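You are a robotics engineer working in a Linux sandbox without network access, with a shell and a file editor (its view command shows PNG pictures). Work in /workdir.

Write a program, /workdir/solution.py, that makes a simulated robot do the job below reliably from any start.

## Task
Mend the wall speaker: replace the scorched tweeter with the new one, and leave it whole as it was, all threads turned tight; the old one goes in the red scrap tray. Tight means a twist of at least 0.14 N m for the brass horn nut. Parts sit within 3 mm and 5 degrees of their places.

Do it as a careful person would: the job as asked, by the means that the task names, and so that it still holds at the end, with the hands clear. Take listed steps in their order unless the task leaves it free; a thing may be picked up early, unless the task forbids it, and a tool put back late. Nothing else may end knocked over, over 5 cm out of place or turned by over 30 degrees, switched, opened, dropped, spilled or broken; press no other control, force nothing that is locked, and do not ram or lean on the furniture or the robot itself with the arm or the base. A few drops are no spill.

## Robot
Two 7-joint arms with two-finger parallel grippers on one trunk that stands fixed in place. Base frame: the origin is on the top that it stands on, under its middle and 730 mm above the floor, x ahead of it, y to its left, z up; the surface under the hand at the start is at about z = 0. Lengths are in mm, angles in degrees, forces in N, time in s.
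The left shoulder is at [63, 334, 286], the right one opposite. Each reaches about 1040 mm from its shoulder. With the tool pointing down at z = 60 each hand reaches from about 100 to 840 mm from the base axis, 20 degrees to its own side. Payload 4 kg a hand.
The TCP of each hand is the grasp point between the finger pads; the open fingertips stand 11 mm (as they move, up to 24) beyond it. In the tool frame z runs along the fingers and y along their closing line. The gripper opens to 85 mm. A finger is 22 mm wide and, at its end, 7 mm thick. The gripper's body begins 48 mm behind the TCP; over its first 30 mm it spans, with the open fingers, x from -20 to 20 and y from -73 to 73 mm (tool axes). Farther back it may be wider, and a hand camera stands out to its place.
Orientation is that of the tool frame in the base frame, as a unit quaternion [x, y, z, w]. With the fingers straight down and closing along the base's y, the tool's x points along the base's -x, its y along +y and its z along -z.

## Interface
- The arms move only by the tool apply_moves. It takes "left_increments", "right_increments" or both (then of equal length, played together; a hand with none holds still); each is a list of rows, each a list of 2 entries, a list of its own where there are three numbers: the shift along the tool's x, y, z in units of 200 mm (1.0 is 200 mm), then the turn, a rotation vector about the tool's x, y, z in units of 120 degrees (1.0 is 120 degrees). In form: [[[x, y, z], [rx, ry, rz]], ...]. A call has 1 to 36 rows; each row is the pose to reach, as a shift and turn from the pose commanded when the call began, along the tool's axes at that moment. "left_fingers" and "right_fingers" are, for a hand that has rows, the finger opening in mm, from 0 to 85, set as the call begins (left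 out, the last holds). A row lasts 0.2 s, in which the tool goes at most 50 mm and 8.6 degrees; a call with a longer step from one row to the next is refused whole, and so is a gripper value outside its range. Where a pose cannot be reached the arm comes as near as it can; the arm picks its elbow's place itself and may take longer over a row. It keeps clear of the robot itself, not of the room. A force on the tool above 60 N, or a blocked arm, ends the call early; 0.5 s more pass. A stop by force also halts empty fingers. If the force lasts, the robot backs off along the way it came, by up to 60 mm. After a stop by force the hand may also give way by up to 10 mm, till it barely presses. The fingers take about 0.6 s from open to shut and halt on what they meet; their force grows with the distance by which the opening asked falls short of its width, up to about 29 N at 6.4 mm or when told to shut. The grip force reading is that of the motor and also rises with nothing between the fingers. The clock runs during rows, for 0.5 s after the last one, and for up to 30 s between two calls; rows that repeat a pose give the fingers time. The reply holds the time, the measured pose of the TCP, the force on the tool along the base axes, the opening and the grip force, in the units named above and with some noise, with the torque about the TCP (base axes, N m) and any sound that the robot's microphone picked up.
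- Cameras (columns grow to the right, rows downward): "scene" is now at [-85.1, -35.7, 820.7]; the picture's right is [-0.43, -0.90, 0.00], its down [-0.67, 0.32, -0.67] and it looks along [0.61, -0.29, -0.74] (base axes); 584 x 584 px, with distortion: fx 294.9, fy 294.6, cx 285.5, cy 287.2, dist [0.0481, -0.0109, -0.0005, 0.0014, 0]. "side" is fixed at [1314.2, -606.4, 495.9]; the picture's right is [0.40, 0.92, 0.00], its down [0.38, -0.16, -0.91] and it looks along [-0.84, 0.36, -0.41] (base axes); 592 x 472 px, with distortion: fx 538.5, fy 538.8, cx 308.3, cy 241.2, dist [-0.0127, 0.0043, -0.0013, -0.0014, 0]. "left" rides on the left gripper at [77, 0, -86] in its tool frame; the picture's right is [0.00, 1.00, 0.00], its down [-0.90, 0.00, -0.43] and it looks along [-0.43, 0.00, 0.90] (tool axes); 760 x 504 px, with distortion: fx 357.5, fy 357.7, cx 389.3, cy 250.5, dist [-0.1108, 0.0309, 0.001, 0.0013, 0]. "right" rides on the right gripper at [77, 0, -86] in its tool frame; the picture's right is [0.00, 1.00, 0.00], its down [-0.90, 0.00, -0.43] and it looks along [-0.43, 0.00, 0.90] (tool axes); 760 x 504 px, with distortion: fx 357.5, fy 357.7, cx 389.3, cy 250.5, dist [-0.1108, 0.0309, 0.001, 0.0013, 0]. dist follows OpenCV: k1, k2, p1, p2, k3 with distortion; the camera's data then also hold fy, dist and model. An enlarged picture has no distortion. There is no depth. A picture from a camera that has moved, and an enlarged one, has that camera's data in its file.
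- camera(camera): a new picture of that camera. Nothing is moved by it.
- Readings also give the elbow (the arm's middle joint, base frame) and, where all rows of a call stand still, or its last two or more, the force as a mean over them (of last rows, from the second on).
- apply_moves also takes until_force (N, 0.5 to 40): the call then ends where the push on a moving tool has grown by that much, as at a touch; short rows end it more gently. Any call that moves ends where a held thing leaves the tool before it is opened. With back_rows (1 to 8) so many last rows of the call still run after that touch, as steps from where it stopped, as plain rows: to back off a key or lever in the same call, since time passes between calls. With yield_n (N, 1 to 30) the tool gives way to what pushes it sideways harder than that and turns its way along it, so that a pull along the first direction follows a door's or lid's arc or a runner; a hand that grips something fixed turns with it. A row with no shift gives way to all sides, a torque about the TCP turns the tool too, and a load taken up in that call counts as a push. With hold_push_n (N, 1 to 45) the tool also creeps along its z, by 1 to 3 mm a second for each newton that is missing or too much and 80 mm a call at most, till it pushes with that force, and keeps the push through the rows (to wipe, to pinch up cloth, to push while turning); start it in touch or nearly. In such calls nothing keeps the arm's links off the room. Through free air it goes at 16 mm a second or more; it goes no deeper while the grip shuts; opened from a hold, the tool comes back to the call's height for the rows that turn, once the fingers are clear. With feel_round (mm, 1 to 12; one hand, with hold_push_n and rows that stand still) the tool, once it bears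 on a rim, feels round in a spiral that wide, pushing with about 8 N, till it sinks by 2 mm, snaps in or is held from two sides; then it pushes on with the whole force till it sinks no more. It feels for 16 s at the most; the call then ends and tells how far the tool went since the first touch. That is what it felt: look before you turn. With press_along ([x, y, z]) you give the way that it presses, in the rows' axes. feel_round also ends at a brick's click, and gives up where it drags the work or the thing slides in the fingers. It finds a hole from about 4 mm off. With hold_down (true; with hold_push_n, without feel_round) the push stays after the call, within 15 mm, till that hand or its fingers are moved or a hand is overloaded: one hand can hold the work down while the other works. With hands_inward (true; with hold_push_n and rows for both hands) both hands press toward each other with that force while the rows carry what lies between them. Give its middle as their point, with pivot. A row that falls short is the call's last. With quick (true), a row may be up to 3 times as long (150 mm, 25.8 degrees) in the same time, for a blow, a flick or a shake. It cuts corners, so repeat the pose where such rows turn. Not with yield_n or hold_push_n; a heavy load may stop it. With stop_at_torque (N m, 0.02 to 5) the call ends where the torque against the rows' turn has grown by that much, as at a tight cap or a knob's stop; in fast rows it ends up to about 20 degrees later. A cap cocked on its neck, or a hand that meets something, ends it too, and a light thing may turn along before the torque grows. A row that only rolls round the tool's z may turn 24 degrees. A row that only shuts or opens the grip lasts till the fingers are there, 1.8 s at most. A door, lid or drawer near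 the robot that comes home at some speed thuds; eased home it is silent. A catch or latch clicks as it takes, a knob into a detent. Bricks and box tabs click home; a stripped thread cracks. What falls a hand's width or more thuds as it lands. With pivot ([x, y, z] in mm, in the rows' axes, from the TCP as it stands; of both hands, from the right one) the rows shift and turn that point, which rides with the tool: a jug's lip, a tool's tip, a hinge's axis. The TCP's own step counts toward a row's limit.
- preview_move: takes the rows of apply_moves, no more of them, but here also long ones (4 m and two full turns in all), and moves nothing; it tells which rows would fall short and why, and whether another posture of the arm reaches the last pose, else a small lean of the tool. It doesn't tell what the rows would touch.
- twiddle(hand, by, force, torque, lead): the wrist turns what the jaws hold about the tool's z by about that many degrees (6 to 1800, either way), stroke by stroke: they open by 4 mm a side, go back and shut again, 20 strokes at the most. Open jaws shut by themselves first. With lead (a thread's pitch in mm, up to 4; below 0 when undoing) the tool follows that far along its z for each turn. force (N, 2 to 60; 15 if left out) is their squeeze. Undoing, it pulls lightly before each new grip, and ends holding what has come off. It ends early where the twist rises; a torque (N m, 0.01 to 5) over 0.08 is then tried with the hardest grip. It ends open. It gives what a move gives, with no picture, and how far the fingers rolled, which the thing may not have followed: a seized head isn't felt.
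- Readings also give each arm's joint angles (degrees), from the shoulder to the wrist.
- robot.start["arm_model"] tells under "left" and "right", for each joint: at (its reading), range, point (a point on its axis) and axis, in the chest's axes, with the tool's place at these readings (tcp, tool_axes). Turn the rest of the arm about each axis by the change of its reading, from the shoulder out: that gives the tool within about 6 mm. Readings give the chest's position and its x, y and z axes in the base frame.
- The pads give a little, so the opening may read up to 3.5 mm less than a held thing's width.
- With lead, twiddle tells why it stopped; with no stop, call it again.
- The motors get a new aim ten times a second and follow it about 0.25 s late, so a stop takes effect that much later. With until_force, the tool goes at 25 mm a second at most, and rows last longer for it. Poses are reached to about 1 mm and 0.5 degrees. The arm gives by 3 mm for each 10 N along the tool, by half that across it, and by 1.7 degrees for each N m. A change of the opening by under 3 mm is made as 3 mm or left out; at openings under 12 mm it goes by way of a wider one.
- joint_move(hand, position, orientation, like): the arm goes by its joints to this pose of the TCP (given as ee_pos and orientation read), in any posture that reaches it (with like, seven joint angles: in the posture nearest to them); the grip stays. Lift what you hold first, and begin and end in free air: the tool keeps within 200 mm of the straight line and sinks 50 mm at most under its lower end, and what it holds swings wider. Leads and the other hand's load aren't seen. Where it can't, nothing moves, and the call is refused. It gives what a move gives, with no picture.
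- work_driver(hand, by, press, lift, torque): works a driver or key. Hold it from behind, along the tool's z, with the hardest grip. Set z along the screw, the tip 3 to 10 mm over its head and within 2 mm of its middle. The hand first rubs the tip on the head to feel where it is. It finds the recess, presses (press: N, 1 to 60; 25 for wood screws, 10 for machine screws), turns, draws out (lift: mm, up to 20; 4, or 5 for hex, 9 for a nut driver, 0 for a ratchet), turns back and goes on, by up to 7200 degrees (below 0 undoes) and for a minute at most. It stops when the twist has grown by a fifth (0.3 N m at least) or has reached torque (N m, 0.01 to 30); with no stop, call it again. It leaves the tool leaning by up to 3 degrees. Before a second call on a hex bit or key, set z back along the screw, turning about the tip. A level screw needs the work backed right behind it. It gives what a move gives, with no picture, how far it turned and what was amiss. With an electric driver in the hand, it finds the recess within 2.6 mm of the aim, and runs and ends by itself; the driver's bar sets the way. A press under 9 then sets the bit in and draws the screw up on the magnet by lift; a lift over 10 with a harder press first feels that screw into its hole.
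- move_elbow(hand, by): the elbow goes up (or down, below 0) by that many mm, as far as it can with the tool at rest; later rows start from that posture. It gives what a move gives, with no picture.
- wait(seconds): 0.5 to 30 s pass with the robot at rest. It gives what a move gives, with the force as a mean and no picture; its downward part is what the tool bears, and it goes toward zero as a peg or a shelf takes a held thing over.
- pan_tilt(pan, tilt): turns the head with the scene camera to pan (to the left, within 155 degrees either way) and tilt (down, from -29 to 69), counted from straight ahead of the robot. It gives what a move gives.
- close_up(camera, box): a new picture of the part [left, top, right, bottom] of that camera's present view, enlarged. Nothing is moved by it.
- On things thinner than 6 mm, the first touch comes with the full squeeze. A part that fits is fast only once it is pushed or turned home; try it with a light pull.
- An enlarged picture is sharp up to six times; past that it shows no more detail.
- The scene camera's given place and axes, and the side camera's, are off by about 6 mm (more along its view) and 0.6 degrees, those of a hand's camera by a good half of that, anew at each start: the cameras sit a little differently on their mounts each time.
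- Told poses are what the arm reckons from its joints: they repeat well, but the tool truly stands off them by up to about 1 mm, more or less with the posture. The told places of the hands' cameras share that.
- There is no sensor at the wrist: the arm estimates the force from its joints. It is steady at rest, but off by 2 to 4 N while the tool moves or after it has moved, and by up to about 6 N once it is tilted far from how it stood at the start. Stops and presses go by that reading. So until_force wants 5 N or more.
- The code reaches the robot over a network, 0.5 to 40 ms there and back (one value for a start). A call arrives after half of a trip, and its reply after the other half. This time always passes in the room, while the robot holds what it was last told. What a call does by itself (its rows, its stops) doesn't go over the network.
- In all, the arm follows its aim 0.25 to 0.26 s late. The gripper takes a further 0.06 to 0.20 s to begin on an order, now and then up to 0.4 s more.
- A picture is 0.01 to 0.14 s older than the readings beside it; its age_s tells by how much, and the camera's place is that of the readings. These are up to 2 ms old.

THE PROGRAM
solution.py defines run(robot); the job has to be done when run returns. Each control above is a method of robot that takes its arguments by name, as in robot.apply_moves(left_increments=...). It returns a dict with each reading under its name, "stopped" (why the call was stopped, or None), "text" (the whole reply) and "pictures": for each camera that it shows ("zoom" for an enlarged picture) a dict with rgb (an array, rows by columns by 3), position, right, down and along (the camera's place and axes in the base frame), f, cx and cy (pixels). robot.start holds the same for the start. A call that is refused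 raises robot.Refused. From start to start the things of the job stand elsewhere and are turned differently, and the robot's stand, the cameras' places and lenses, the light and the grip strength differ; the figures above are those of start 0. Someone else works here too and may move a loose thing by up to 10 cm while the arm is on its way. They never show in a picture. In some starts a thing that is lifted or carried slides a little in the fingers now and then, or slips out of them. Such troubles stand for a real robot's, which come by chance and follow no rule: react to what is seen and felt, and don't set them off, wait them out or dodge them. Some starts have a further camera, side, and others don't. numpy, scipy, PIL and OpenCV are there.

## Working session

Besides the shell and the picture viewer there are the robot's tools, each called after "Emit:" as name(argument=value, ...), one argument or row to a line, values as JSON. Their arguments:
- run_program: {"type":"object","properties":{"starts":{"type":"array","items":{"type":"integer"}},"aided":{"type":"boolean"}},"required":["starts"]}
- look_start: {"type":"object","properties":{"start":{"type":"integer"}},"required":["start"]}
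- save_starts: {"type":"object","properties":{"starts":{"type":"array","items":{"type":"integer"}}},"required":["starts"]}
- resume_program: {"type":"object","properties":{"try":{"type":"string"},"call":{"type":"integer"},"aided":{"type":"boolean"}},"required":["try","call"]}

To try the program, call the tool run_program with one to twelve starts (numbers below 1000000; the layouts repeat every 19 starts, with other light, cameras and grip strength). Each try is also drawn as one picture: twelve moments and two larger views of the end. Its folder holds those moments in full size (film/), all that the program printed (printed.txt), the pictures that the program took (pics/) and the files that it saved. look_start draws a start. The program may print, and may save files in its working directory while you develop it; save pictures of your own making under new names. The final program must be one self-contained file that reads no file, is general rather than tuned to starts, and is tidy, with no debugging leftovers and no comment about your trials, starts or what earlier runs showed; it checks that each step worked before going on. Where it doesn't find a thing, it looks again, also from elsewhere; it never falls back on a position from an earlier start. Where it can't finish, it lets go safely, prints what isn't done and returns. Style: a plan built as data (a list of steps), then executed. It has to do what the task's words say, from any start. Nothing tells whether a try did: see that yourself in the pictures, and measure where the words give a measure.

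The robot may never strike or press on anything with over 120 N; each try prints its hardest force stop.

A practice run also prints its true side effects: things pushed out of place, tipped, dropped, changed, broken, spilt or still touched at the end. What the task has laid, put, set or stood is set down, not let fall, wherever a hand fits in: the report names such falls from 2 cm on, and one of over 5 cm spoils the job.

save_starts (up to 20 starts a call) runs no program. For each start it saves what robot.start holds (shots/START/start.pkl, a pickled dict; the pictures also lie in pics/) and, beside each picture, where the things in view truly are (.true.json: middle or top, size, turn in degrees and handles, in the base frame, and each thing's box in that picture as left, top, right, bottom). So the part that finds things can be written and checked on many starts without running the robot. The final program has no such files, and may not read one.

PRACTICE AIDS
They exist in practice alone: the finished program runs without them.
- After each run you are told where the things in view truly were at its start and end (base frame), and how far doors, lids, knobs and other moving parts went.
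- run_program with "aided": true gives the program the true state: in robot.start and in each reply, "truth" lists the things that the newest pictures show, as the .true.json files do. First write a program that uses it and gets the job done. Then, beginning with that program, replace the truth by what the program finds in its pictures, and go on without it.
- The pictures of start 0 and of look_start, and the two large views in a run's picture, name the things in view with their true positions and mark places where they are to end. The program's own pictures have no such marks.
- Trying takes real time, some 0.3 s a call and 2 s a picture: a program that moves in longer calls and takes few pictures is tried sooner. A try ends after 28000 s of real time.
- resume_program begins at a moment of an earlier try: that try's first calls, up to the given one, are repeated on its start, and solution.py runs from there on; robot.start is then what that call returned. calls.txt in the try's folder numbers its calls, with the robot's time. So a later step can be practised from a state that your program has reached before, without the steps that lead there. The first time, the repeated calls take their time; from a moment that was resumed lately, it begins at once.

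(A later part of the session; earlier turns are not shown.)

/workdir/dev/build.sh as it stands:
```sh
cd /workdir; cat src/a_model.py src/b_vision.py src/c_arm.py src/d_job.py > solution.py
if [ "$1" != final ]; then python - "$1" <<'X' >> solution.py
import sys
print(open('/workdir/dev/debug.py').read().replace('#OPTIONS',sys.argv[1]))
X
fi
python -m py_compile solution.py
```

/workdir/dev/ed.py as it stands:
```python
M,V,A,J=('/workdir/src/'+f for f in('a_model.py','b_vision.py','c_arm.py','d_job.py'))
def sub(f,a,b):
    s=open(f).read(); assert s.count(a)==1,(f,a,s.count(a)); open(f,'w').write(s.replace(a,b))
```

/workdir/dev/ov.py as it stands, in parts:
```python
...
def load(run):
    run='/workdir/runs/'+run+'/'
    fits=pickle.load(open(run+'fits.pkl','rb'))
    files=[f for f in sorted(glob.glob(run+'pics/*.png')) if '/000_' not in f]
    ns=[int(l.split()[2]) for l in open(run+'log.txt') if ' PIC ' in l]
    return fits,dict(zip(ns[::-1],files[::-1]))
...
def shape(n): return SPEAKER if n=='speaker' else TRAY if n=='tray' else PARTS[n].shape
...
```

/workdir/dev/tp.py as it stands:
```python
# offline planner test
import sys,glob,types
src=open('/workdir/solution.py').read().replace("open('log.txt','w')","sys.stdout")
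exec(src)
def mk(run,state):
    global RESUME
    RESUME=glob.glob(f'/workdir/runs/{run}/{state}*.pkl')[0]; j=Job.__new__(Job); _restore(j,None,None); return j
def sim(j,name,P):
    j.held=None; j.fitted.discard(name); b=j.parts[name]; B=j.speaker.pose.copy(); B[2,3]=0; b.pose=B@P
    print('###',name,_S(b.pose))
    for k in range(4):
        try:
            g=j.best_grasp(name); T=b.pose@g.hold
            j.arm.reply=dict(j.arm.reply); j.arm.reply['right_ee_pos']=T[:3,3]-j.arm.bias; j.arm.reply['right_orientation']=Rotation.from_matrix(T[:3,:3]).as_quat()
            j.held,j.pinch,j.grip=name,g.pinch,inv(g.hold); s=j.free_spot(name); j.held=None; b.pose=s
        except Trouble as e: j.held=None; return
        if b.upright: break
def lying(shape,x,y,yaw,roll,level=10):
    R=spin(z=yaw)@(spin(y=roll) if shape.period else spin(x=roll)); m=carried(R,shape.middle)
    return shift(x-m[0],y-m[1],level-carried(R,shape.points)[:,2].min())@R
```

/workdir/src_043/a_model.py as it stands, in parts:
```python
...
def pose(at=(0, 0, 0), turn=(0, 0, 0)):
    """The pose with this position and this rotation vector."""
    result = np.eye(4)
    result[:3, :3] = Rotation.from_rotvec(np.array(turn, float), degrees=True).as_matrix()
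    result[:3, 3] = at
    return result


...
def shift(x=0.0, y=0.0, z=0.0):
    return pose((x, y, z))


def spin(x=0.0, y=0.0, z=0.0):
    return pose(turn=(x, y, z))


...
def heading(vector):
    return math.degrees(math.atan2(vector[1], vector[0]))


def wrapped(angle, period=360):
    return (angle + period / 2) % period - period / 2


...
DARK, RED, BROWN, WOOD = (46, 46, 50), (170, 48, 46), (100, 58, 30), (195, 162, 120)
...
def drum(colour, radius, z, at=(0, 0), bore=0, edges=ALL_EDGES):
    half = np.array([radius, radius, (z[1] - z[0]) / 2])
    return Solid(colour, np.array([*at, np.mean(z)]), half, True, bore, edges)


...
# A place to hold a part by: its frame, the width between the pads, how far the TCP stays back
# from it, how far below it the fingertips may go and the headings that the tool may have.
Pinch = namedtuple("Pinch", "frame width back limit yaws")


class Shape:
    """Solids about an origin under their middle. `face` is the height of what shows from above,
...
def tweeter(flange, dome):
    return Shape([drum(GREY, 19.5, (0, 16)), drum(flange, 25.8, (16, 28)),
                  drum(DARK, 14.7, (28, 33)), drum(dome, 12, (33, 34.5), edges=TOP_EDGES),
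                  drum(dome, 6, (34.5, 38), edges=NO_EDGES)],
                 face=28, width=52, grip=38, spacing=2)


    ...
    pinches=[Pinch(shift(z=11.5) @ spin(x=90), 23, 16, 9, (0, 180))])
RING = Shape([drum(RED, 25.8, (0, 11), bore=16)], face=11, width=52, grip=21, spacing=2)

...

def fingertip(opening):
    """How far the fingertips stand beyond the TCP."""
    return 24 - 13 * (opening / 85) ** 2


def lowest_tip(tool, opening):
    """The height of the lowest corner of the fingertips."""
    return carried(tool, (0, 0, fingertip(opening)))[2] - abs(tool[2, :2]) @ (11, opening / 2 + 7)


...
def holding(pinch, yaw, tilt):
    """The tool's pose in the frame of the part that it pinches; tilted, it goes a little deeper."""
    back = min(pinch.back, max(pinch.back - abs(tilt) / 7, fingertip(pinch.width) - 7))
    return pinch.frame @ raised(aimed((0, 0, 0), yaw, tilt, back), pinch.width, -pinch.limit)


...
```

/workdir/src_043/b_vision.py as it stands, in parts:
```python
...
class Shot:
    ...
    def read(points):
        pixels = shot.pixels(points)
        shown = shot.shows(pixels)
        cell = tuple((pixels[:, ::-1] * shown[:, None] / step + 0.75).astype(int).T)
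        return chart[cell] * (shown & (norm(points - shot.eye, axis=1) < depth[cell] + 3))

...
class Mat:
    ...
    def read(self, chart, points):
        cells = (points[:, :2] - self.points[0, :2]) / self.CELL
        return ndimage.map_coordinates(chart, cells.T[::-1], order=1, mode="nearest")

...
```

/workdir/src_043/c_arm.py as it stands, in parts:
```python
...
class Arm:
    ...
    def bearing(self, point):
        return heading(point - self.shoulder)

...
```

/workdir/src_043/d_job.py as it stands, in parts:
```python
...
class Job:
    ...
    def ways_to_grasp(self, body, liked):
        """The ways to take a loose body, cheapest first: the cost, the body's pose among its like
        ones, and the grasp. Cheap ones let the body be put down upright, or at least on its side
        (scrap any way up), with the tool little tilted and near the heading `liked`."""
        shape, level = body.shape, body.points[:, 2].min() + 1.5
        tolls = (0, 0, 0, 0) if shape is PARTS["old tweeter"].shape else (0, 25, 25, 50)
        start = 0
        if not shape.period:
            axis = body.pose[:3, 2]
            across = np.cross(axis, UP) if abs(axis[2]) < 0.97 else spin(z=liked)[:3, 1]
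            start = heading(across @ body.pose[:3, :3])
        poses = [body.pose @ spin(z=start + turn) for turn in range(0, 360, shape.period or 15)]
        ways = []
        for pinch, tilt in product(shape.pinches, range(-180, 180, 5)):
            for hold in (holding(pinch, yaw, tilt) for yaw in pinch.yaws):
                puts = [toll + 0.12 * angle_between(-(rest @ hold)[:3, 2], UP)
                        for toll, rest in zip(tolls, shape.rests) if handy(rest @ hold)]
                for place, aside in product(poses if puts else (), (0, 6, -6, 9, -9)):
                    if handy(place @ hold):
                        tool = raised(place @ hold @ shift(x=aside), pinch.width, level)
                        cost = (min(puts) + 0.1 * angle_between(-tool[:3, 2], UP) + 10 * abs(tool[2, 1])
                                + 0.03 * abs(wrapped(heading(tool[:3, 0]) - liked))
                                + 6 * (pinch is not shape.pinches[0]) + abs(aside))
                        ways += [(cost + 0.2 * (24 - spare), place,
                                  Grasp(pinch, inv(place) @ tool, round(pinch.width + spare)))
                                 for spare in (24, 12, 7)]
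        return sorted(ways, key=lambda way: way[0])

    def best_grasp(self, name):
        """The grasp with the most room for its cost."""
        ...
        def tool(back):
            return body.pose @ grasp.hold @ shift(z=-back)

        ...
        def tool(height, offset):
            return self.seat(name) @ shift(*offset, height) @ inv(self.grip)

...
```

Emit:
run_program(
  starts=[300,301,302,303,304,305,306,307,308,309,310,311],
)

```text
start 300: the program ran to its end; ended at 1267 s after 360 calls; force stops 0; side effects: none; picture: runs/043_start300/film.png
truly, at the start (base frame, mm): new tweeter middle [874.0, -676.0, 29.0], turned -164.0 degrees; tweeter spacer ring middle [615.0, -406.0, 88.0], turned 135.0 degrees; horn plate middle [615.0, -406.0, 90.0], turned 135.0 degrees; brass horn nut middle [649.0, -372.0, 110.0], turned 135.0 degrees; brass horn nut middle [581.0, -440.0, 110.0], turned 135.0 degrees; tweeter guard middle [615.0, -406.0, 98.0], turned 135.0 degrees; scorched tweeter middle [615.0, -406.0, 73.0], turned 135.0 degrees; horn scrap top [408.0, -271.0, 14.0], turned 135.0 degrees; speaker leaflet middle [466.0, -595.0, 173.0], turned 135.0 degrees; repair work board middle [581.0, -479.0, 20.0], turned 135.0 degrees; red scrap tray middle [408.0, -271.0, 25.0], turned 135.0 degrees; wall speaker middle [663.0, -454.0, 61.0], turned 135.0 degrees
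truly, at the end (base frame, mm): new tweeter middle [613.0, -407.0, 73.0], turned -164.0 degrees; tweeter spacer ring middle [613.0, -406.0, 88.0], turned 135.0 degrees; horn plate middle [613.0, -406.0, 90.0], turned 135.0 degrees; brass horn nut middle [647.0, -372.0, 110.0], turned 68.0 degrees; brass horn nut middle [579.0, -441.0, 110.0], turned 46.0 degrees; tweeter guard middle [613.0, -406.0, 98.0], turned 136.0 degrees; scorched tweeter middle [411.0, -267.0, 33.0], turned 135.0 degrees; horn scrap top [408.0, -271.0, 14.0], turned 135.0 degrees; wall speaker middle [662.0, -454.0, 61.0], turned 135.0 degrees; speaker leaflet middle [466.0, -595.0, 173.0], turned 135.0 degrees; repair work board middle [581.0, -479.0, 20.0], turned 135.0 degrees; red scrap tray middle [408.0, -271.0, 25.0], turned 135.0 degrees; clip microphone box middle [444.0, 484.0, 16.0], turned 49.0 degrees
The speaker is mended.

start 301: the program ran to its end; ended at 1254 s after 353 calls; force stops 0; side effects: none; picture: runs/043_start301/film.png
truly, at the start (base frame, mm): new tweeter middle [786.0, -685.0, 29.0], turned 72.0 degrees; tweeter spacer ring middle [615.0, -406.0, 88.0], turned 135.0 degrees; horn plate middle [615.0, -406.0, 90.0], turned 135.0 degrees; brass horn nut middle [649.0, -372.0, 110.0], turned 135.0 degrees; brass horn nut middle [581.0, -440.0, 110.0], turned 135.0 degrees; tweeter guard middle [615.0, -406.0, 98.0], turned 135.0 degrees; scorched tweeter middle [615.0, -406.0, 73.0], turned 135.0 degrees; horn scrap top [408.0, -271.0, 14.0], turned 135.0 degrees; speaker leaflet middle [466.0, -595.0, 173.0], turned 135.0 degrees; repair work board middle [581.0, -479.0, 20.0], turned 135.0 degrees; wall speaker middle [663.0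, -454.0, 61.0], turned 135.0 degrees; red scrap tray middle [408.0, -271.0, 25.0], turned 135.0 degrees
truly, at the end (base frame, mm): new tweeter middle [614.0, -406.0, 73.0], turned 12.0 degrees; tweeter spacer ring middle [614.0, -406.0, 88.0], turned 127.0 degrees; horn plate middle [615.0, -406.0, 90.0], turned 135.0 degrees; brass horn nut middle [648.0, -372.0, 110.0], turned 0.0 degrees; brass horn nut middle [580.0, -440.0, 110.0], turned 0.0 degrees; tweeter guard middle [614.0, -406.0, 98.0], turned 135.0 degrees; scorched tweeter middle [409.0, -269.0, 33.0], turned 132.0 degrees; horn scrap top [408.0, -271.0, 14.0], turned 135.0 degrees; wall speaker middle [662.0, -454.0, 61.0], turned 135.0 degrees; speaker leaflet middle [466.0, -595.0, 173.0], turned 135.0 degrees; repair work board middle [581.0, -479.0, 20.0], turned 135.0 degrees; red scrap tray middle [408.0, -271.0, 25.0], turned 135.0 degrees; clip microphone box middle [444.0, 484.0, 16.0], turned 49.0 degrees
The speaker is mended.

start 302: the simulator could not run this start; take another

start 303: the program ran to its end; ended at 1259 s after 358 calls; force stops 0; side effects: none; picture: runs/043_start303/film.png
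truly, at the start (base frame, mm): new tweeter middle [823.0, -671.0, 29.0], turned 153.0 degrees; tweeter spacer ring middle [615.0, -406.0, 88.0], turned 135.0 degrees; horn plate middle [615.0, -406.0, 90.0], turned 135.0 degrees; brass horn nut middle [649.0, -372.0, 110.0], turned 135.0 degrees; brass horn nut middle [581.0, -440.0, 110.0], turned 135.0 degrees; tweeter guard middle [615.0, -406.0, 98.0], turned 135.0 degrees; scorched tweeter middle [615.0, -406.0, 73.0], turned 135.0 degrees; horn scrap top [408.0, -271.0, 14.0], turned 135.0 degrees; speaker leaflet middle [466.0, -595.0, 173.0], turned 135.0 degrees; repair work board middle [581.0, -479.0, 20.0], turned 135.0 degrees; red scrap tray middle [408.0, -271.0, 25.0], turned 135.0 degrees; wall speaker middle [663.0, -454.0, 61.0], turned 135.0 degrees
truly, at the end (base frame, mm): new tweeter middle [614.0, -406.0, 73.0], turned 153.0 degrees; tweeter spacer ring middle [615.0, -405.0, 88.0], turned 135.0 degrees; horn plate middle [616.0, -405.0, 90.0], turned 135.0 degrees; brass horn nut middle [649.0, -372.0, 110.0], turned 12.0 degrees; brass horn nut middle [581.0, -440.0, 110.0], turned 109.0 degrees; tweeter guard middle [615.0, -406.0, 98.0], turned 135.0 degrees; scorched tweeter middle [409.0, -270.0, 33.0], turned 134.0 degrees; horn scrap top [408.0, -271.0, 14.0], turned 135.0 degrees; wall speaker middle [663.0, -454.0, 61.0], turned 135.0 degrees; speaker leaflet middle [466.0, -595.0, 173.0], turned 135.0 degrees; repair work board middle [581.0, -479.0, 20.0], turned 135.0 degrees; red scrap tray middle [408.0, -271.0, 25.0], turned 135.0 degrees; clip microphone box middle [444.0, 484.0, 16.0], turned 49.0 degrees
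The speaker is mended.

start 304: the program ran to its end; ended at 1288 s after 373 calls; force stops 0; side effects: none; picture: runs/043_start304/film.png
truly, at the start (base frame, mm): new tweeter middle [801.0, -387.0, 29.0], turned 81.0 degrees; tweeter spacer ring middle [615.0, -406.0, 88.0], turned 135.0 degrees; horn plate middle [615.0, -406.0, 90.0], turned 135.0 degrees; brass horn nut middle [649.0, -372.0, 110.0], turned 135.0 degrees; brass horn nut middle [581.0, -440.0, 110.0], turned 135.0 degrees; tweeter guard middle [615.0, -406.0, 98.0], turned 135.0 degrees; scorched tweeter middle [615.0, -406.0, 73.0], turned 135.0 degrees; horn scrap top [408.0, -271.0, 14.0], turned 135.0 degrees; speaker leaflet middle [466.0, -595.0, 173.0], turned 135.0 degrees; red scrap tray middle [408.0, -271.0, 25.0], turned 135.0 degrees; repair work board middle [581.0, -479.0, 20.0], turned 135.0 degrees; wall speaker middle [663.0, -454.0, 61.0], turned 135.0 degrees
truly, at the end (base frame, mm): new tweeter middle [615.0, -406.0, 73.0], turned 91.0 degrees; tweeter spacer ring middle [615.0, -406.0, 88.0], turned 61.0 degrees; horn plate middle [615.0, -406.0, 90.0], turned 135.0 degrees; brass horn nut middle [648.0, -373.0, 110.0], turned 15.0 degrees; brass horn nut middle [581.0, -441.0, 110.0], turned 0.0 degrees; tweeter guard middle [614.0, -407.0, 98.0], turned 135.0 degrees; scorched tweeter middle [409.0, -270.0, 33.0], turned 135.0 degrees; horn scrap top [408.0, -271.0, 14.0], turned 135.0 degrees; wall speaker middle [663.0, -455.0, 61.0], turned 135.0 degrees; speaker leaflet middle [466.0, -595.0, 173.0], turned 135.0 degrees; repair work board middle [581.0, -479.0, 20.0], turned 135.0 degrees; red scrap tray middle [408.0, -271.0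, 25.0], turned 135.0 degrees; clip microphone box middle [444.0, 484.0, 16.0], turned 49.0 degrees
screw on second nut: the part has slipped from the fingers
The speaker is mended.

start 305: the program ran to its end; ended at 1293 s after 366 calls; force stops 0; side effects: none; picture: runs/043_start305/film.png
truly, at the start (base frame, mm): new tweeter middle [897.0, -623.0, 29.0], turned -169.0 degrees; tweeter spacer ring middle [614.0, -407.0, 88.0], turned 135.0 degrees; horn plate middle [614.0, -407.0, 90.0], turned 135.0 degrees; brass horn nut middle [648.0, -373.0, 110.0], turned 135.0 degrees; brass horn nut middle [581.0, -441.0, 110.0], turned 135.0 degrees; tweeter guard middle [614.0, -407.0, 98.0], turned 135.0 degrees; scorched tweeter middle [614.0, -407.0, 73.0], turned 135.0 degrees; horn scrap top [408.0, -271.0, 14.0], turned 135.0 degrees; speaker leaflet middle [464.0, -596.0, 173.0], turned 139.0 degrees; repair work board middle [581.0, -479.0, 20.0], turned 135.0 degrees; wall speaker middle [663.0, -455.0, 61.0], turned 135.0 degrees; red scrap tray middle [408.0, -271.0, 25.0], turned 135.0 degrees
truly, at the end (base frame, mm): new tweeter middle [614.0, -407.0, 73.0], turned -169.0 degrees; tweeter spacer ring middle [614.0, -406.0, 88.0], turned 135.0 degrees; horn plate middle [614.0, -406.0, 90.0], turned 135.0 degrees; brass horn nut middle [648.0, -372.0, 110.0], turned 65.0 degrees; brass horn nut middle [580.0, -440.0, 110.0], turned 22.0 degrees; tweeter guard middle [614.0, -406.0, 98.0], turned 135.0 degrees; scorched tweeter middle [411.0, -269.0, 33.0], turned 135.0 degrees; horn scrap top [408.0, -271.0, 14.0], turned 135.0 degrees; wall speaker middle [662.0, -454.0, 61.0], turned 135.0 degrees; speaker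 leaflet middle [464.0, -597.0, 173.0], turned 139.0 degrees; repair work board middle [581.0, -479.0, 20.0], turned 135.0 degrees; red scrap tray middle [408.0, -271.0, 25.0], turned 135.0 degrees; clip microphone box middle [444.0, 484.0, 16.0], turned 49.0 degrees
The speaker is mended.

start 306: the program ran to its end; ended at 1308 s after 375 calls; force stops 0; side effects: none; picture: runs/043_start306/film.png
truly, at the start (base frame, mm): new tweeter middle [910.0, -657.0, 29.0], turned 5.0 degrees; tweeter spacer ring middle [615.0, -406.0, 88.0], turned 135.0 degrees; horn plate middle [615.0, -406.0, 90.0], turned 135.0 degrees; brass horn nut middle [649.0, -372.0, 110.0], turned 135.0 degrees; brass horn nut middle [581.0, -440.0, 110.0], turned 135.0 degrees; tweeter guard middle [615.0, -406.0, 98.0], turned 135.0 degrees; scorched tweeter middle [615.0, -406.0, 73.0], turned 135.0 degrees; horn scrap top [408.0, -271.0, 14.0], turned 135.0 degrees; speaker leaflet middle [466.0, -595.0, 173.0], turned 135.0 degrees; repair work board middle [581.0, -479.0, 20.0], turned 135.0 degrees; wall speaker middle [663.0, -454.0, 61.0], turned 135.0 degrees; red scrap tray middle [408.0, -271.0, 25.0], turned 135.0 degrees
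truly, at the end (base frame, mm): new tweeter middle [615.0, -405.0, 73.0], turned -55.0 degrees; tweeter spacer ring middle [614.0, -406.0, 88.0], turned 135.0 degrees; horn plate middle [614.0, -408.0, 90.0], turned 135.0 degrees; brass horn nut middle [648.0, -372.0, 110.0], turned 68.0 degrees; brass horn nut middle [580.0, -440.0, 110.0], turned 69.0 degrees; tweeter guard middle [614.0, -406.0, 98.0], turned 135.0 degrees; scorched tweeter middle [410.0, -270.0, 33.0], turned 135.0 degrees; horn scrap top [408.0, -271.0, 14.0], turned 135.0 degrees; wall speaker middle [662.0, -454.0, 61.0], turned 135.0 degrees; speaker leaflet middle [466.0, -595.0, 173.0], turned 135.0 degrees; repair work board middle [581.0, -479.0, 20.0], turned 135.0 degrees; red scrap tray middle [408.0, -271.0, 25.0], turned 135.0 degrees; clip microphone box middle [444.0, 484.0, 16.0], turned 49.0 degrees
The speaker is mended.

start 307: the program ran to its end; ended at 1264 s after 358 calls; force stops 0; side effects: none; picture: runs/043_start307/film.png
truly, at the start (base frame, mm): new tweeter middle [765.0, -603.0, 29.0], turned 23.0 degrees; tweeter spacer ring middle [615.0, -406.0, 88.0], turned 135.0 degrees; horn plate middle [615.0, -406.0, 90.0], turned 135.0 degrees; brass horn nut middle [649.0, -372.0, 110.0], turned 135.0 degrees; brass horn nut middle [581.0, -440.0, 110.0], turned 135.0 degrees; tweeter guard middle [615.0, -406.0, 98.0], turned 135.0 degrees; scorched tweeter middle [615.0, -406.0, 73.0], turned 135.0 degrees; horn scrap top [408.0, -271.0, 14.0], turned 135.0 degrees; speaker leaflet middle [466.0, -595.0, 173.0], turned 135.0 degrees; repair work board middle [581.0, -479.0, 20.0], turned 135.0 degrees; red scrap tray middle [408.0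, -271.0, 25.0], turned 135.0 degrees; wall speaker middle [663.0, -454.0, 61.0], turned 135.0 degrees
truly, at the end (base frame, mm): new tweeter middle [614.0, -406.0, 73.0], turned -67.0 degrees; tweeter spacer ring middle [615.0, -406.0, 88.0], turned 45.0 degrees; horn plate middle [615.0, -406.0, 90.0], turned 135.0 degrees; brass horn nut middle [648.0, -372.0, 110.0], turned 65.0 degrees; brass horn nut middle [580.0, -440.0, 110.0], turned 45.0 degrees; tweeter guard middle [614.0, -406.0, 98.0], turned 135.0 degrees; scorched tweeter middle [409.0, -270.0, 33.0], turned 135.0 degrees; horn scrap top [408.0, -271.0, 14.0], turned 135.0 degrees; wall speaker middle [662.0, -454.0, 61.0], turned 135.0 degrees; speaker leaflet middle [466.0, -595.0, 173.0], turned 135.0 degrees; repair work board middle [581.0, -479.0, 20.0], turned 135.0 degrees; red scrap tray middle [408.0, -271.0, 25.0], turned 135.0 degrees; clip microphone box middle [444.0, 484.0, 16.0], turned 49.0 degrees
The speaker is mended.

start 308: the program ran to its end; ended at 1273 s after 352 calls; force stops 0; side effects: none; picture: runs/043_start308/film.png
truly, at the start (base frame, mm): new tweeter middle [879.0, -543.0, 29.0], turned 100.0 degrees; tweeter spacer ring middle [615.0, -406.0, 88.0], turned 135.0 degrees; horn plate middle [615.0, -406.0, 90.0], turned 135.0 degrees; brass horn nut middle [649.0, -372.0, 110.0], turned 135.0 degrees; brass horn nut middle [581.0, -440.0, 110.0], turned 135.0 degrees; tweeter guard middle [615.0, -406.0, 98.0], turned 135.0 degrees; scorched tweeter middle [615.0, -406.0, 73.0], turned 135.0 degrees; horn scrap top [408.0, -271.0, 14.0], turned 135.0 degrees; speaker leaflet middle [466.0, -595.0, 173.0], turned 135.0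 degrees; red scrap tray middle [408.0, -271.0, 25.0], turned 135.0 degrees; repair work board middle [581.0, -479.0, 20.0], turned 135.0 degrees; wall speaker middle [663.0, -454.0, 61.0], turned 135.0 degrees
truly, at the end (base frame, mm): new tweeter middle [615.0, -406.0, 73.0], turned 85.0 degrees; tweeter spacer ring middle [615.0, -405.0, 88.0], turned -24.0 degrees; horn plate middle [614.0, -408.0, 90.0], turned 135.0 degrees; brass horn nut middle [648.0, -372.0, 110.0], turned 17.0 degrees; brass horn nut middle [580.0, -440.0, 110.0], turned -28.0 degrees; tweeter guard middle [614.0, -406.0, 98.0], turned 135.0 degrees; scorched tweeter middle [410.0, -270.0, 33.0], turned 135.0 degrees; horn scrap top [408.0, -271.0, 14.0], turned 135.0 degrees; wall speaker middle [662.0, -454.0, 61.0], turned 135.0 degrees; speaker leaflet middle [466.0, -595.0, 173.0], turned 135.0 degrees; repair work board middle [581.0, -479.0, 20.0], turned 135.0 degrees; red scrap tray middle [408.0, -271.0, 25.0], turned 135.0 degrees; clip microphone box middle [444.0, 484.0, 16.0], turned 49.0 degrees
The speaker is mended.

start 309: the program ran to its end; ended at 1271 s after 366 calls; force stops 0; side effects: none; picture: runs/043_start309/film.png
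truly, at the start (base frame, mm): new tweeter middle [754.0, -341.0, 29.0], turned -160.0 degrees; tweeter spacer ring middle [614.0, -407.0, 88.0], turned 135.0 degrees; horn plate middle [614.0, -407.0, 90.0], turned 135.0 degrees; brass horn nut middle [648.0, -373.0, 110.0], turned 135.0 degrees; brass horn nut middle [581.0, -441.0, 110.0], turned 135.0 degrees; tweeter guard middle [614.0, -407.0, 98.0], turned 135.0 degrees; scorched tweeter middle [614.0, -407.0, 73.0], turned 135.0 degrees; horn scrap top [408.0, -271.0, 14.0], turned 135.0 degrees; speaker leaflet middle [465.0, -595.0, 173.0], turned 135.0 degrees; repair work board middle [581.0, -479.0, 20.0], turned 135.0 degrees; wall speaker middle [663.0, -455.0, 61.0], turned 135.0 degrees; red scrap tray middle [408.0, -271.0, 25.0], turned 135.0 degrees
truly, at the end (base frame, mm): new tweeter middle [614.0, -406.0, 73.0], turned -176.0 degrees; tweeter spacer ring middle [615.0, -406.0, 88.0], turned 135.0 degrees; horn plate middle [614.0, -405.0, 90.0], turned 135.0 degrees; brass horn nut middle [648.0, -372.0, 110.0], turned 65.0 degrees; brass horn nut middle [580.0, -440.0, 110.0], turned -2.0 degrees; tweeter guard middle [614.0, -406.0, 98.0], turned 135.0 degrees; scorched tweeter middle [409.0, -270.0, 33.0], turned 135.0 degrees; horn scrap top [408.0, -271.0, 14.0], turned 135.0 degrees; wall speaker middle [662.0, -454.0, 61.0], turned 135.0 degrees; speaker leaflet middle [466.0, -595.0, 173.0], turned 135.0 degrees; repair work board middle [581.0, -479.0, 20.0], turned 135.0 degrees; red scrap tray middle [408.0, -271.0, 25.0], turned 135.0 degrees; clip microphone box middle [444.0, 484.0, 16.0], turned 49.0 degrees
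The speaker is mended.

start 310: the program ran to its end; ended at 233 s after 93 calls; force stops 0; side effects: none; picture: runs/043_start310/film.png
truly, at the start (base frame, mm): new tweeter middle [926.0, -561.0, 29.0], turned 151.0 degrees; tweeter spacer ring middle [614.0, -407.0, 88.0], turned 135.0 degrees; horn plate middle [614.0, -407.0, 90.0], turned 135.0 degrees; brass horn nut middle [648.0, -373.0, 110.0], turned 135.0 degrees; brass horn nut middle [581.0, -441.0, 110.0], turned 135.0 degrees; tweeter guard middle [614.0, -407.0, 98.0], turned 135.0 degrees; scorched tweeter middle [614.0, -407.0, 73.0], turned 135.0 degrees; horn scrap top [408.0, -271.0, 14.0], turned 135.0 degrees; speaker leaflet middle [465.0, -595.0, 173.0], turned 135.0 degrees; repair work board middle [581.0, -479.0, 20.0], turned 135.0 degrees; red scrap tray middle [408.0, -271.0, 25.0], turned 135.0 degrees; wall speaker middle [663.0, -455.0, 61.0], turned 135.0 degrees
truly, at the end (base frame, mm): new tweeter middle [904.0, -582.0, 35.0], turned 141.0 degrees; tweeter spacer ring middle [614.0, -407.0, 88.0], turned 135.0 degrees; horn plate middle [614.0, -407.0, 90.0], turned 135.0 degrees; brass horn nut middle [648.0, -373.0, 110.0], turned 135.0 degrees; brass horn nut middle [581.0, -441.0, 110.0], turned 135.0 degrees; tweeter guard middle [614.0, -407.0, 98.0], turned 135.0 degrees; scorched tweeter middle [614.0, -407.0, 73.0], turned 135.0 degrees; horn scrap top [408.0, -271.0, 14.0], turned 135.0 degrees; wall speaker middle [663.0, -455.0, 61.0], turned 135.0 degrees; speaker leaflet middle [465.0, -595.0, 173.0], turned 135.0 degrees; repair work board middle [581.0, -479.0, 20.0], turned 135.0 degrees; clip microphone box middle [444.0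, 484.0, 16.0], turned 49.0 degrees
bring near new tweeter: the part has slipped from the fingers
bring near new tweeter: the hand cannot get at the new tweeter
bring near new tweeter: the hand cannot get at the new tweeter
bring near new tweeter: the hand cannot get at the new tweeter
bring near new tweeter: the hand cannot get at the new tweeter
Not done: bring near new tweeter; lay aside guard; lay aside first nut; lay aside second nut; lay aside horn plate; lay aside spacer ring; scrap old tweeter; fit part new tweeter; fit part spacer ring; fit part horn plate; screw on first nut; screw on second nut; fit part guard; withdraw

start 311: the program ran to its end; ended at 1288 s after 368 calls; force stops 0; side effects: none; picture: runs/043_start311/film.png
truly, at the start (base frame, mm): new tweeter middle [926.0, -563.0, 29.0], turned 63.0 degrees; tweeter spacer ring middle [615.0, -406.0, 88.0], turned 135.0 degrees; horn plate middle [615.0, -406.0, 90.0], turned 135.0 degrees; brass horn nut middle [649.0, -372.0, 110.0], turned 135.0 degrees; brass horn nut middle [581.0, -440.0, 110.0], turned 135.0 degrees; tweeter guard middle [615.0, -406.0, 98.0], turned 135.0 degrees; scorched tweeter middle [615.0, -406.0, 73.0], turned 135.0 degrees; horn scrap top [408.0, -271.0, 14.0], turned 135.0 degrees; speaker leaflet middle [466.0, -595.0, 173.0], turned 135.0 degrees; red scrap tray middle [408.0, -271.0, 25.0], turned 135.0 degrees; repair work board middle [581.0, -479.0, 20.0], turned 135.0 degrees; wall speaker middle [663.0, -454.0, 61.0], turned 135.0 degrees
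truly, at the end (base frame, mm): new tweeter middle [614.0, -406.0, 73.0], turned 63.0 degrees; tweeter spacer ring middle [615.0, -406.0, 88.0], turned 135.0 degrees; horn plate middle [615.0, -406.0, 90.0], turned 135.0 degrees; brass horn nut middle [648.0, -372.0, 110.0], turned 67.0 degrees; brass horn nut middle [580.0, -440.0, 110.0], turned 72.0 degrees; tweeter guard middle [614.0, -406.0, 98.0], turned 135.0 degrees; scorched tweeter middle [410.0, -269.0, 33.0], turned 135.0 degrees; horn scrap top [408.0, -271.0, 14.0], turned 135.0 degrees; wall speaker middle [662.0, -454.0, 61.0], turned 135.0 degrees; speaker leaflet middle [466.0, -595.0, 173.0], turned 135.0 degrees; repair work board middle [581.0, -479.0, 20.0], turned 135.0 degrees; red scrap tray middle [408.0, -271.0, 25.0], turned 135.0 degrees; clip microphone box middle [444.0, 484.0, 16.0], turned 49.0 degrees
The speaker is mended.
```

View /workdir/runs/043_start310/film.png

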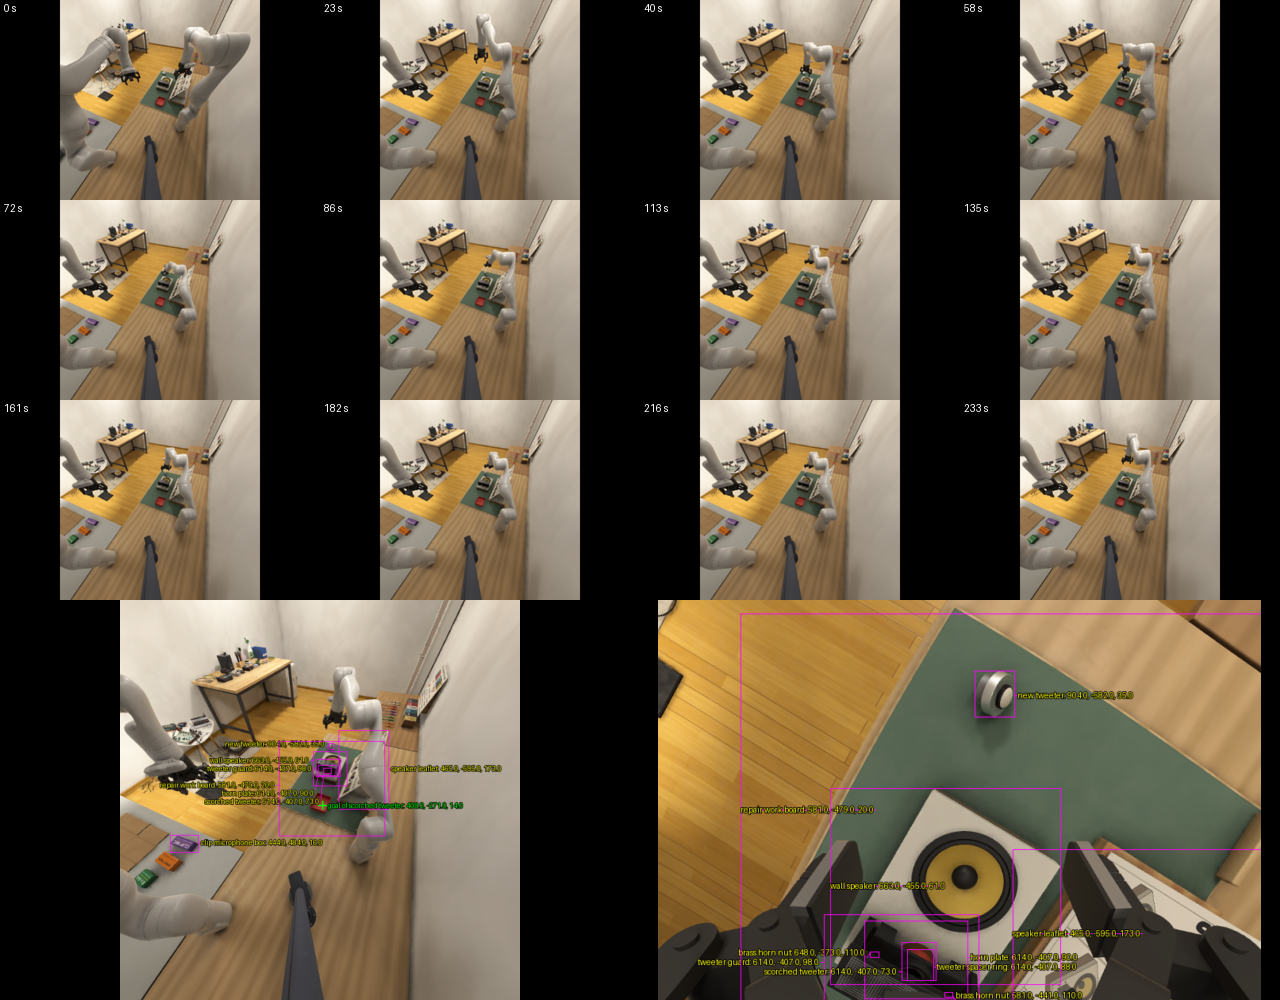

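```bash
cd /workdir; cp solution.py solution_043_clean.py; sed -n 18,60p runs/043_start310/calls.txt | tr '\n' ';'; sh dev/build.sh "STEPS=3"
```

```text
18 59.0 s apply_moves;19 59.0 s camera;20 64.4 s apply_moves;21 65.5 s apply_moves;22 65.5 s camera;23 67.2 s apply_moves;24 67.2 s camera;25 68.5 s apply_moves;26 71.6 s apply_moves;27 71.6 s camera;28 73.0 s apply_moves;29 73.0 s close_up;30 74.8 s apply_moves;31 80.6 s apply_moves;32 82.1 s wait;33 83.4 s apply_moves;34 84.8 s apply_moves;35 86.1 s apply_moves;36 88.8 s apply_moves;37 88.8 s camera;38 91.9 s apply_moves;39 91.9 s camera;40 93.4 s apply_moves;41 93.4 s camera;42 96.6 s apply_moves;43 96.6 s close_up;44 98.5 s apply_moves;45 98.6 s close_up;46 112.6 s joint_move;47 113.9 s apply_moves;48 113.9 s close_up;49 115.7 s apply_moves;50 115.7 s close_up;51 126.5 s wait;52 127.8 s apply_moves;53 129.1 s apply_moves;54 131.9 s apply_moves;55 131.9 s camera;56 135.0 s apply_moves;57 135.0 s camera;58 136.6 s apply_moves;59 136.6 s camera;60 147.9 s apply_moves;
```

Emit:
run_program(
  starts=[310],
)

```text
start 310: the program ran to its end; ended at 102 s after 42 calls; force stops 0; side effects: none; picture: runs/044_start310/film.png
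truly, at the start (base frame, mm): new tweeter middle [926.0, -561.0, 29.0], turned 151.0 degrees; tweeter spacer ring middle [614.0, -407.0, 88.0], turned 135.0 degrees; horn plate middle [614.0, -407.0, 90.0], turned 135.0 degrees; brass horn nut middle [648.0, -373.0, 110.0], turned 135.0 degrees; brass horn nut middle [581.0, -441.0, 110.0], turned 135.0 degrees; tweeter guard middle [614.0, -407.0, 98.0], turned 135.0 degrees; scorched tweeter middle [614.0, -407.0, 73.0], turned 135.0 degrees; horn scrap top [408.0, -271.0, 14.0], turned 135.0 degrees; speaker leaflet middle [465.0, -595.0, 173.0], turned 135.0 degrees; repair work board middle [581.0, -479.0, 20.0], turned 135.0 degrees; red scrap tray middle [408.0, -271.0, 25.0], turned 135.0 degrees; wall speaker middle [663.0, -455.0, 61.0], turned 135.0 degrees
truly, at the end (base frame, mm): new tweeter middle [678.0, -267.0, 29.0], turned 77.0 degrees; tweeter spacer ring middle [614.0, -407.0, 88.0], turned 135.0 degrees; horn plate middle [614.0, -407.0, 90.0], turned 135.0 degrees; brass horn nut middle [648.0, -373.0, 110.0], turned 135.0 degrees; brass horn nut middle [581.0, -441.0, 110.0], turned 135.0 degrees; tweeter guard middle [614.0, -407.0, 98.0], turned 135.0 degrees; scorched tweeter middle [614.0, -407.0, 73.0], turned 135.0 degrees; horn scrap top [408.0, -271.0, 14.0], turned 135.0 degrees; wall speaker middle [663.0, -455.0, 61.0], turned 135.0 degrees; red scrap tray middle [408.0, -271.0, 25.0], turned 135.0 degrees; repair work board middle [581.0, -479.0, 20.0], turned 135.0 degrees; speaker leaflet middle [465.0, -595.0, 173.0], turned 135.0 degrees; clip microphone box middle [444.0, 484.0, 16.0], turned 49.0 degrees
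The speaker is mended.
real s 53
```

```bash
cd /workdir && cat > /tmp/t2.py <<'X'
exec(open('/workdir/dev/tp.py').read())
_w=lambda *a:None
j=mk('044_start310','state_02'); name='new tweeter'; b=j.parts[name]; sh=b.shape
print('reach',j.arm.reach,j.arm.links,j.arm.shoulder)
for xy in ((904,-582),(870,-670)):
  bear=j.arm.bearing(np.array([*xy,0.]))
  for roll in (90,67,180):
    out=[]
    for yaw in range(0,360,30):
        b.pose=lying(sh,*xy,bear+yaw,roll)
        try:
            g=j.best_grasp(name); T=b.pose@g.hold; out.append('%d:y%d t%d/%d o%d'%(yaw,wrapped(heading(T[:3,0])-bear),*np.degrees(np.arcsin(T[2,:2])),g.opening))
        except Trouble: out.append('%d:FAIL'%yaw)
        if roll==180: break
    print(xy,roll,' | '.join(out),flush=True)
X
OMP_NUM_THREADS=1 timeout 560 python /tmp/t2.py
```

```text
reach 713.1373139174711 [420.77 314.37 309.5 ] [  60. -330.  286.]
(904, -582) 90 0:FAIL | 30:y112 t-12/30 o76 | 60:y-30 t40/0 o76 | 90:y0 t35/0 o76 | 120:y30 t40/0 o76 | 150:y67 t12/29 o76 | 180:FAIL | 210:y103 t-25/30 o76 | 240:y-9 t52/15 o76 | 270:y160 t-29/30 o76 | 300:y-139 t-33/-15 o76 | 330:y-93 t-37/-30 o76
(904, -582) 67 0:FAIL | 30:y-60 t23/-27 o76 | 60:y-30 t43/0 o76 | 90:y0 t33/0 o76 | 120:y30 t43/0 o76 | 150:y60 t22/27 o76 | 180:FAIL | 210:FAIL | 240:y-30 t41/0 o76 | 270:y0 t46/0 o76 | 300:y30 t51/0 o76 | 330:FAIL
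(904, -582) 180 0:y-163 t-34/0 o76
(870, -670) 90 0:FAIL | 30:y112 t-12/30 o76 | 60:y141 t-28/15 o76 | 90:y0 t35/0 o76 | 120:y30 t40/0 o76 | 150:y67 t12/29 o76 | 180:FAIL | 210:y103 t-25/30 o76 | 240:y-29 t55/0 o76 | 270:y167 t-38/14 o76 | 300:y-139 t-33/-14 o76 | 330:y-103 t-25/-30 o76
(870, -670) 67 0:FAIL | 30:y120 t-22/27 o76 | 60:y146 t-32/13 o76 | 90:y0 t33/0 o76 | 120:y30 t43/0 o76 | 150:y60 t22/27 o76 | 180:FAIL | 210:FAIL | 240:y-29 t51/0 o76 | 270:y0 t41/0 o76 | 300:y30 t41/0 o76 | 330:FAIL
(870, -670) 180 0:y157 t-34/0 o76
```

```bash
cd /workdir && python - <<'X'
exec(open('dev/ed.py').read())
sub(M,'''# it, how far below it the fingertips may go and the headings that the tool may have.
Pinch = namedtuple("Pinch", "frame width back limit yaws")
''' if False else '''# from it, how far below it the fingertips may go and the headings that the tool may have.
Pinch = namedtuple("Pinch", "frame width back limit yaws")
''','''# from it, how far below it the fingertips may go, and the headings and tilts of the tool.
Pinch = namedtuple("Pinch", "frame width back limit yaws tilts", defaults=[range(-180, 180, 5)])


def rim_pinch(z, thickness, radius, depth):
    """Across the faces of a disc, with the fingertips this far in from its rim."""
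    at = shift(z=z) @ spin(x=90) @ shift(z=radius - depth)
    return Pinch(at, thickness, fingertip(thickness), 0, (0, 180), (0,))


def fingertip(opening):
    """How far the fingertips stand beyond the TCP."""
    return 24 - 13 * (opening / 85) ** 2
''')
sub(M,'''def fingertip(opening):
    """How far the fingertips stand beyond the TCP."""
    return 24 - 13 * (opening / 85) ** 2


def lowest_tip''','''def lowest_tip''')
sub(M,'''                 face=28, width=52, grip=38, spacing=2)''','''                 face=28, width=52, grip=38, spacing=2, pinches=[rim_pinch(22, 12, 25.8, 5.5)])''')
sub(M,'''RING = Shape([drum(RED, 25.8, (0, 11), bore=16)], face=11, width=52, grip=21, spacing=2)''','''RING = Shape([drum(RED, 25.8, (0, 11), bore=16)], face=11, width=52, grip=21, spacing=2,
             pinches=[rim_pinch(5.5, 11, 25.8, 12)])''')
sub(J,'''        for pinch, tilt in product(shape.pinches, range(-180, 180, 5)):
            for hold in (holding(pinch, yaw, tilt) for yaw in pinch.yaws):
''','''        for pinch in shape.pinches:
            for hold in (holding(pinch, yaw, tilt) for tilt in pinch.tilts for yaw in pinch.yaws):
''')
X
sh dev/build.sh; OMP_NUM_THREADS=1 timeout 560 python /tmp/t2.py
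```

```text
reach 713.1373139174711 [420.77 314.37 309.5 ] [  60. -330.  286.]
(904, -582) 90 0:y0 t29/0 o36 | 30:y30 t44/0 o36 | 60:y-30 t40/0 o76 | 90:y0 t35/0 o76 | 120:y30 t40/0 o76 | 150:y67 t12/29 o76 | 180:y0 t29/0 o36 | 210:y103 t-25/30 o76 | 240:y-9 t52/15 o76 | 270:y160 t-29/30 o76 | 300:y-139 t-33/-15 o76 | 330:y-93 t-37/-30 o76
(904, -582) 67 0:y12 t27/23 o36 | 30:y-60 t23/-27 o76 | 60:y-30 t43/0 o76 | 90:y0 t33/0 o76 | 120:y30 t43/0 o76 | 150:y60 t22/27 o76 | 180:y-21 t40/-22 o36 | 210:FAIL | 240:y-30 t41/0 o76 | 270:y0 t46/0 o76 | 300:y30 t51/0 o76 | 330:FAIL
(904, -582) 180 0:y-163 t-34/0 o76
(870, -670) 90 0:y0 t29/0 o36 | 30:y112 t-12/30 o76 | 60:y141 t-28/15 o76 | 90:y0 t35/0 o76 | 120:y30 t40/0 o76 | 150:y67 t12/29 o76 | 180:y0 t29/0 o36 | 210:y103 t-25/30 o76 | 240:y-29 t55/0 o76 | 270:y167 t-38/14 o76 | 300:y-139 t-33/-14 o76 | 330:y-103 t-25/-30 o76
(870, -670) 67 0:y21 t40/22 o36 | 30:y120 t-22/27 o76 | 60:y146 t-32/13 o76 | 90:y0 t33/0 o76 | 120:y30 t43/0 o76 | 150:y60 t22/27 o76 | 180:y-21 t40/-22 o36 | 210:FAIL | 240:y-29 t51/0 o76 | 270:y0 t41/0 o76 | 300:y30 t41/0 o76 | 330:FAIL
(870, -670) 180 0:y157 t-34/0 o76
```

```bash
cd /workdir && python - <<'X'
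exec(open('dev/ed.py').read())
sub(M,'''def rim_pinch(z, thickness, radius, depth):
    """Across the faces of a disc, with the fingertips this far in from its rim."""
    at = shift(z=z) @ spin(x=90) @ shift(z=radius - depth)
    return Pinch(at, thickness, fingertip(thickness), 0, (0, 180), (0,))


def fingertip(opening):
    """How far the fingertips stand beyond the TCP."""
    return 24 - 13 * (opening / 85) ** 2
''','''def fingertip(opening):
    """How far the fingertips stand beyond the TCP."""
    return 24 - 13 * (opening / 85) ** 2


def rim_pinch(z, thickness, radius):
    """Across the faces of a disc, with the fingertips in as far as this radius."""
    return Pinch(shift(z=z) @ spin(x=90), thickness, radius + fingertip(thickness), 0, (0, 180), (-5, 0, 5))
''')
sub(M,'rim_pinch(22, 12, 25.8, 5.5)','rim_pinch(22, 12, 20.3)')
sub(M,'rim_pinch(5.5, 11, 25.8, 12)','rim_pinch(5.5, 11, 14)')
sub(M,'abs(tilt) / 7','abs(tilt) // 7')
X
sh dev/build.sh; sed -i 's/for roll in (90,67,180)/for roll in (67,)/; s/range(0,360,30)/range(0,360,15)/; s/((904,-582),(870,-670))/((904,-582),(940,-640))/' /tmp/t2.py;  OMP_NUM_THREADS=1 timeout 560 python /tmp/t2.py
```

```text
reach 713.1373139174711 [420.77 314.37 309.5 ] [  60. -330.  286.]
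(904, -582) 67 0:y15 t31/23 o36 | 15:y105 t-22/27 o76 | 30:y-60 t23/-27 o76 | 45:y-48 t32/-13 o76 | 60:y-30 t43/0 o76 | 75:y-15 t38/0 o76 | 90:y0 t33/0 o76 | 105:y15 t38/0 o76 | 120:y30 t43/0 o76 | 135:y48 t32/13 o76 | 150:y60 t22/27 o76 | 165:y75 t22/27 o76 | 180:y-15 t31/-22 o36 | 195:y-6 t40/-22 o36 | 210:FAIL | 225:y-62 t39/-13 o76 | 240:y-30 t41/0 o76 | 255:y-14 t41/0 o76 | 270:y0 t46/0 o76 | 285:y15 t51/0 o76 | 300:y30 t51/0 o76 | 315:y64 t44/13 o76 | 330:y0 t48/22 o36 | 345:y3 t36/23 o36
(940, -640) 67 0:y21 t40/22 o36 | 15:y30 t31/23 o36 | 30:y45 t31/22 o36 | 45:y129 t-31/27 o76 | 60:y-36 t42/-13 o76 | 75:y-15 t47/0 o76 | 90:y0 t48/0 o76 | 105:y15 t48/0 o76 | 120:y36 t42/13 o76 | 135:y50 t31/27 o76 | 150:y72 t39/27 o76 | 165:y-30 t31/-22 o36 | 180:y-21 t40/-22 o36 | 195:FAIL | 210:FAIL | 225:FAIL | 240:y-30 t56/0 o76 | 255:y-14 t57/0 o76 | 270:y0 t47/0 o76 | 285:y14 t56/0 o76 | 300:y52 t49/13 o76 | 315:FAIL | 330:FAIL | 345:y9 t44/22 o36
```

```bash
cd /workdir && mkdir -p made && python - <<'X'
import pickle,glob,numpy as np
d=pickle.load(open(glob.glob('/workdir/runs/044_start310/state_02*')[0],'rb'))
d['call']=31; P=d['parts']['new tweeter']; print(P[:3,3])
pickle.dump(d,open('/workdir/made/rec_02_310.pkl','wb'))
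X
sh dev/build.sh "RESUME='/workdir/made/rec_02_310.pkl'; STEPS=1"
```

```text
[ 925.73063582 -561.09090495   10.        ]
```

Emit:
resume_program(
  try="043_start310",
  call=31,
)

```text
start 310: the program ran to its end; ended at 173 s after 44 calls; force stops 0; side effects: none; picture: runs/045_start310/film.png
truly, at the start (base frame, mm): new tweeter middle [926.0, -561.0, 29.0], turned 151.0 degrees; tweeter spacer ring middle [614.0, -407.0, 88.0], turned 135.0 degrees; horn plate middle [614.0, -407.0, 90.0], turned 135.0 degrees; brass horn nut middle [648.0, -373.0, 110.0], turned 135.0 degrees; brass horn nut middle [581.0, -441.0, 110.0], turned 135.0 degrees; tweeter guard middle [614.0, -407.0, 98.0], turned 135.0 degrees; scorched tweeter middle [614.0, -407.0, 73.0], turned 135.0 degrees; horn scrap top [408.0, -271.0, 14.0], turned 135.0 degrees; speaker leaflet middle [465.0, -595.0, 173.0], turned 135.0 degrees; repair work board middle [581.0, -479.0, 20.0], turned 135.0 degrees; red scrap tray middle [408.0, -271.0, 25.0], turned 135.0 degrees; wall speaker middle [663.0, -455.0, 61.0], turned 135.0 degrees
truly, at the end (base frame, mm): new tweeter middle [562.0, -170.0, 29.0], turned 120.0 degrees; tweeter spacer ring middle [614.0, -407.0, 88.0], turned 135.0 degrees; horn plate middle [614.0, -407.0, 90.0], turned 135.0 degrees; brass horn nut middle [648.0, -373.0, 110.0], turned 135.0 degrees; brass horn nut middle [581.0, -441.0, 110.0], turned 135.0 degrees; tweeter guard middle [614.0, -407.0, 98.0], turned 135.0 degrees; scorched tweeter middle [614.0, -407.0, 73.0], turned 135.0 degrees; horn scrap top [408.0, -271.0, 14.0], turned 135.0 degrees; red scrap tray middle [408.0, -271.0, 25.0], turned 135.0 degrees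; wall speaker middle [663.0, -455.0, 61.0], turned 135.0 degrees; clip microphone box middle [444.0, 484.0, 16.0], turned 49.0 degrees; repair work board middle [581.0, -479.0, 20.0], turned 135.0 degrees
The speaker is mended.
real s 86
```

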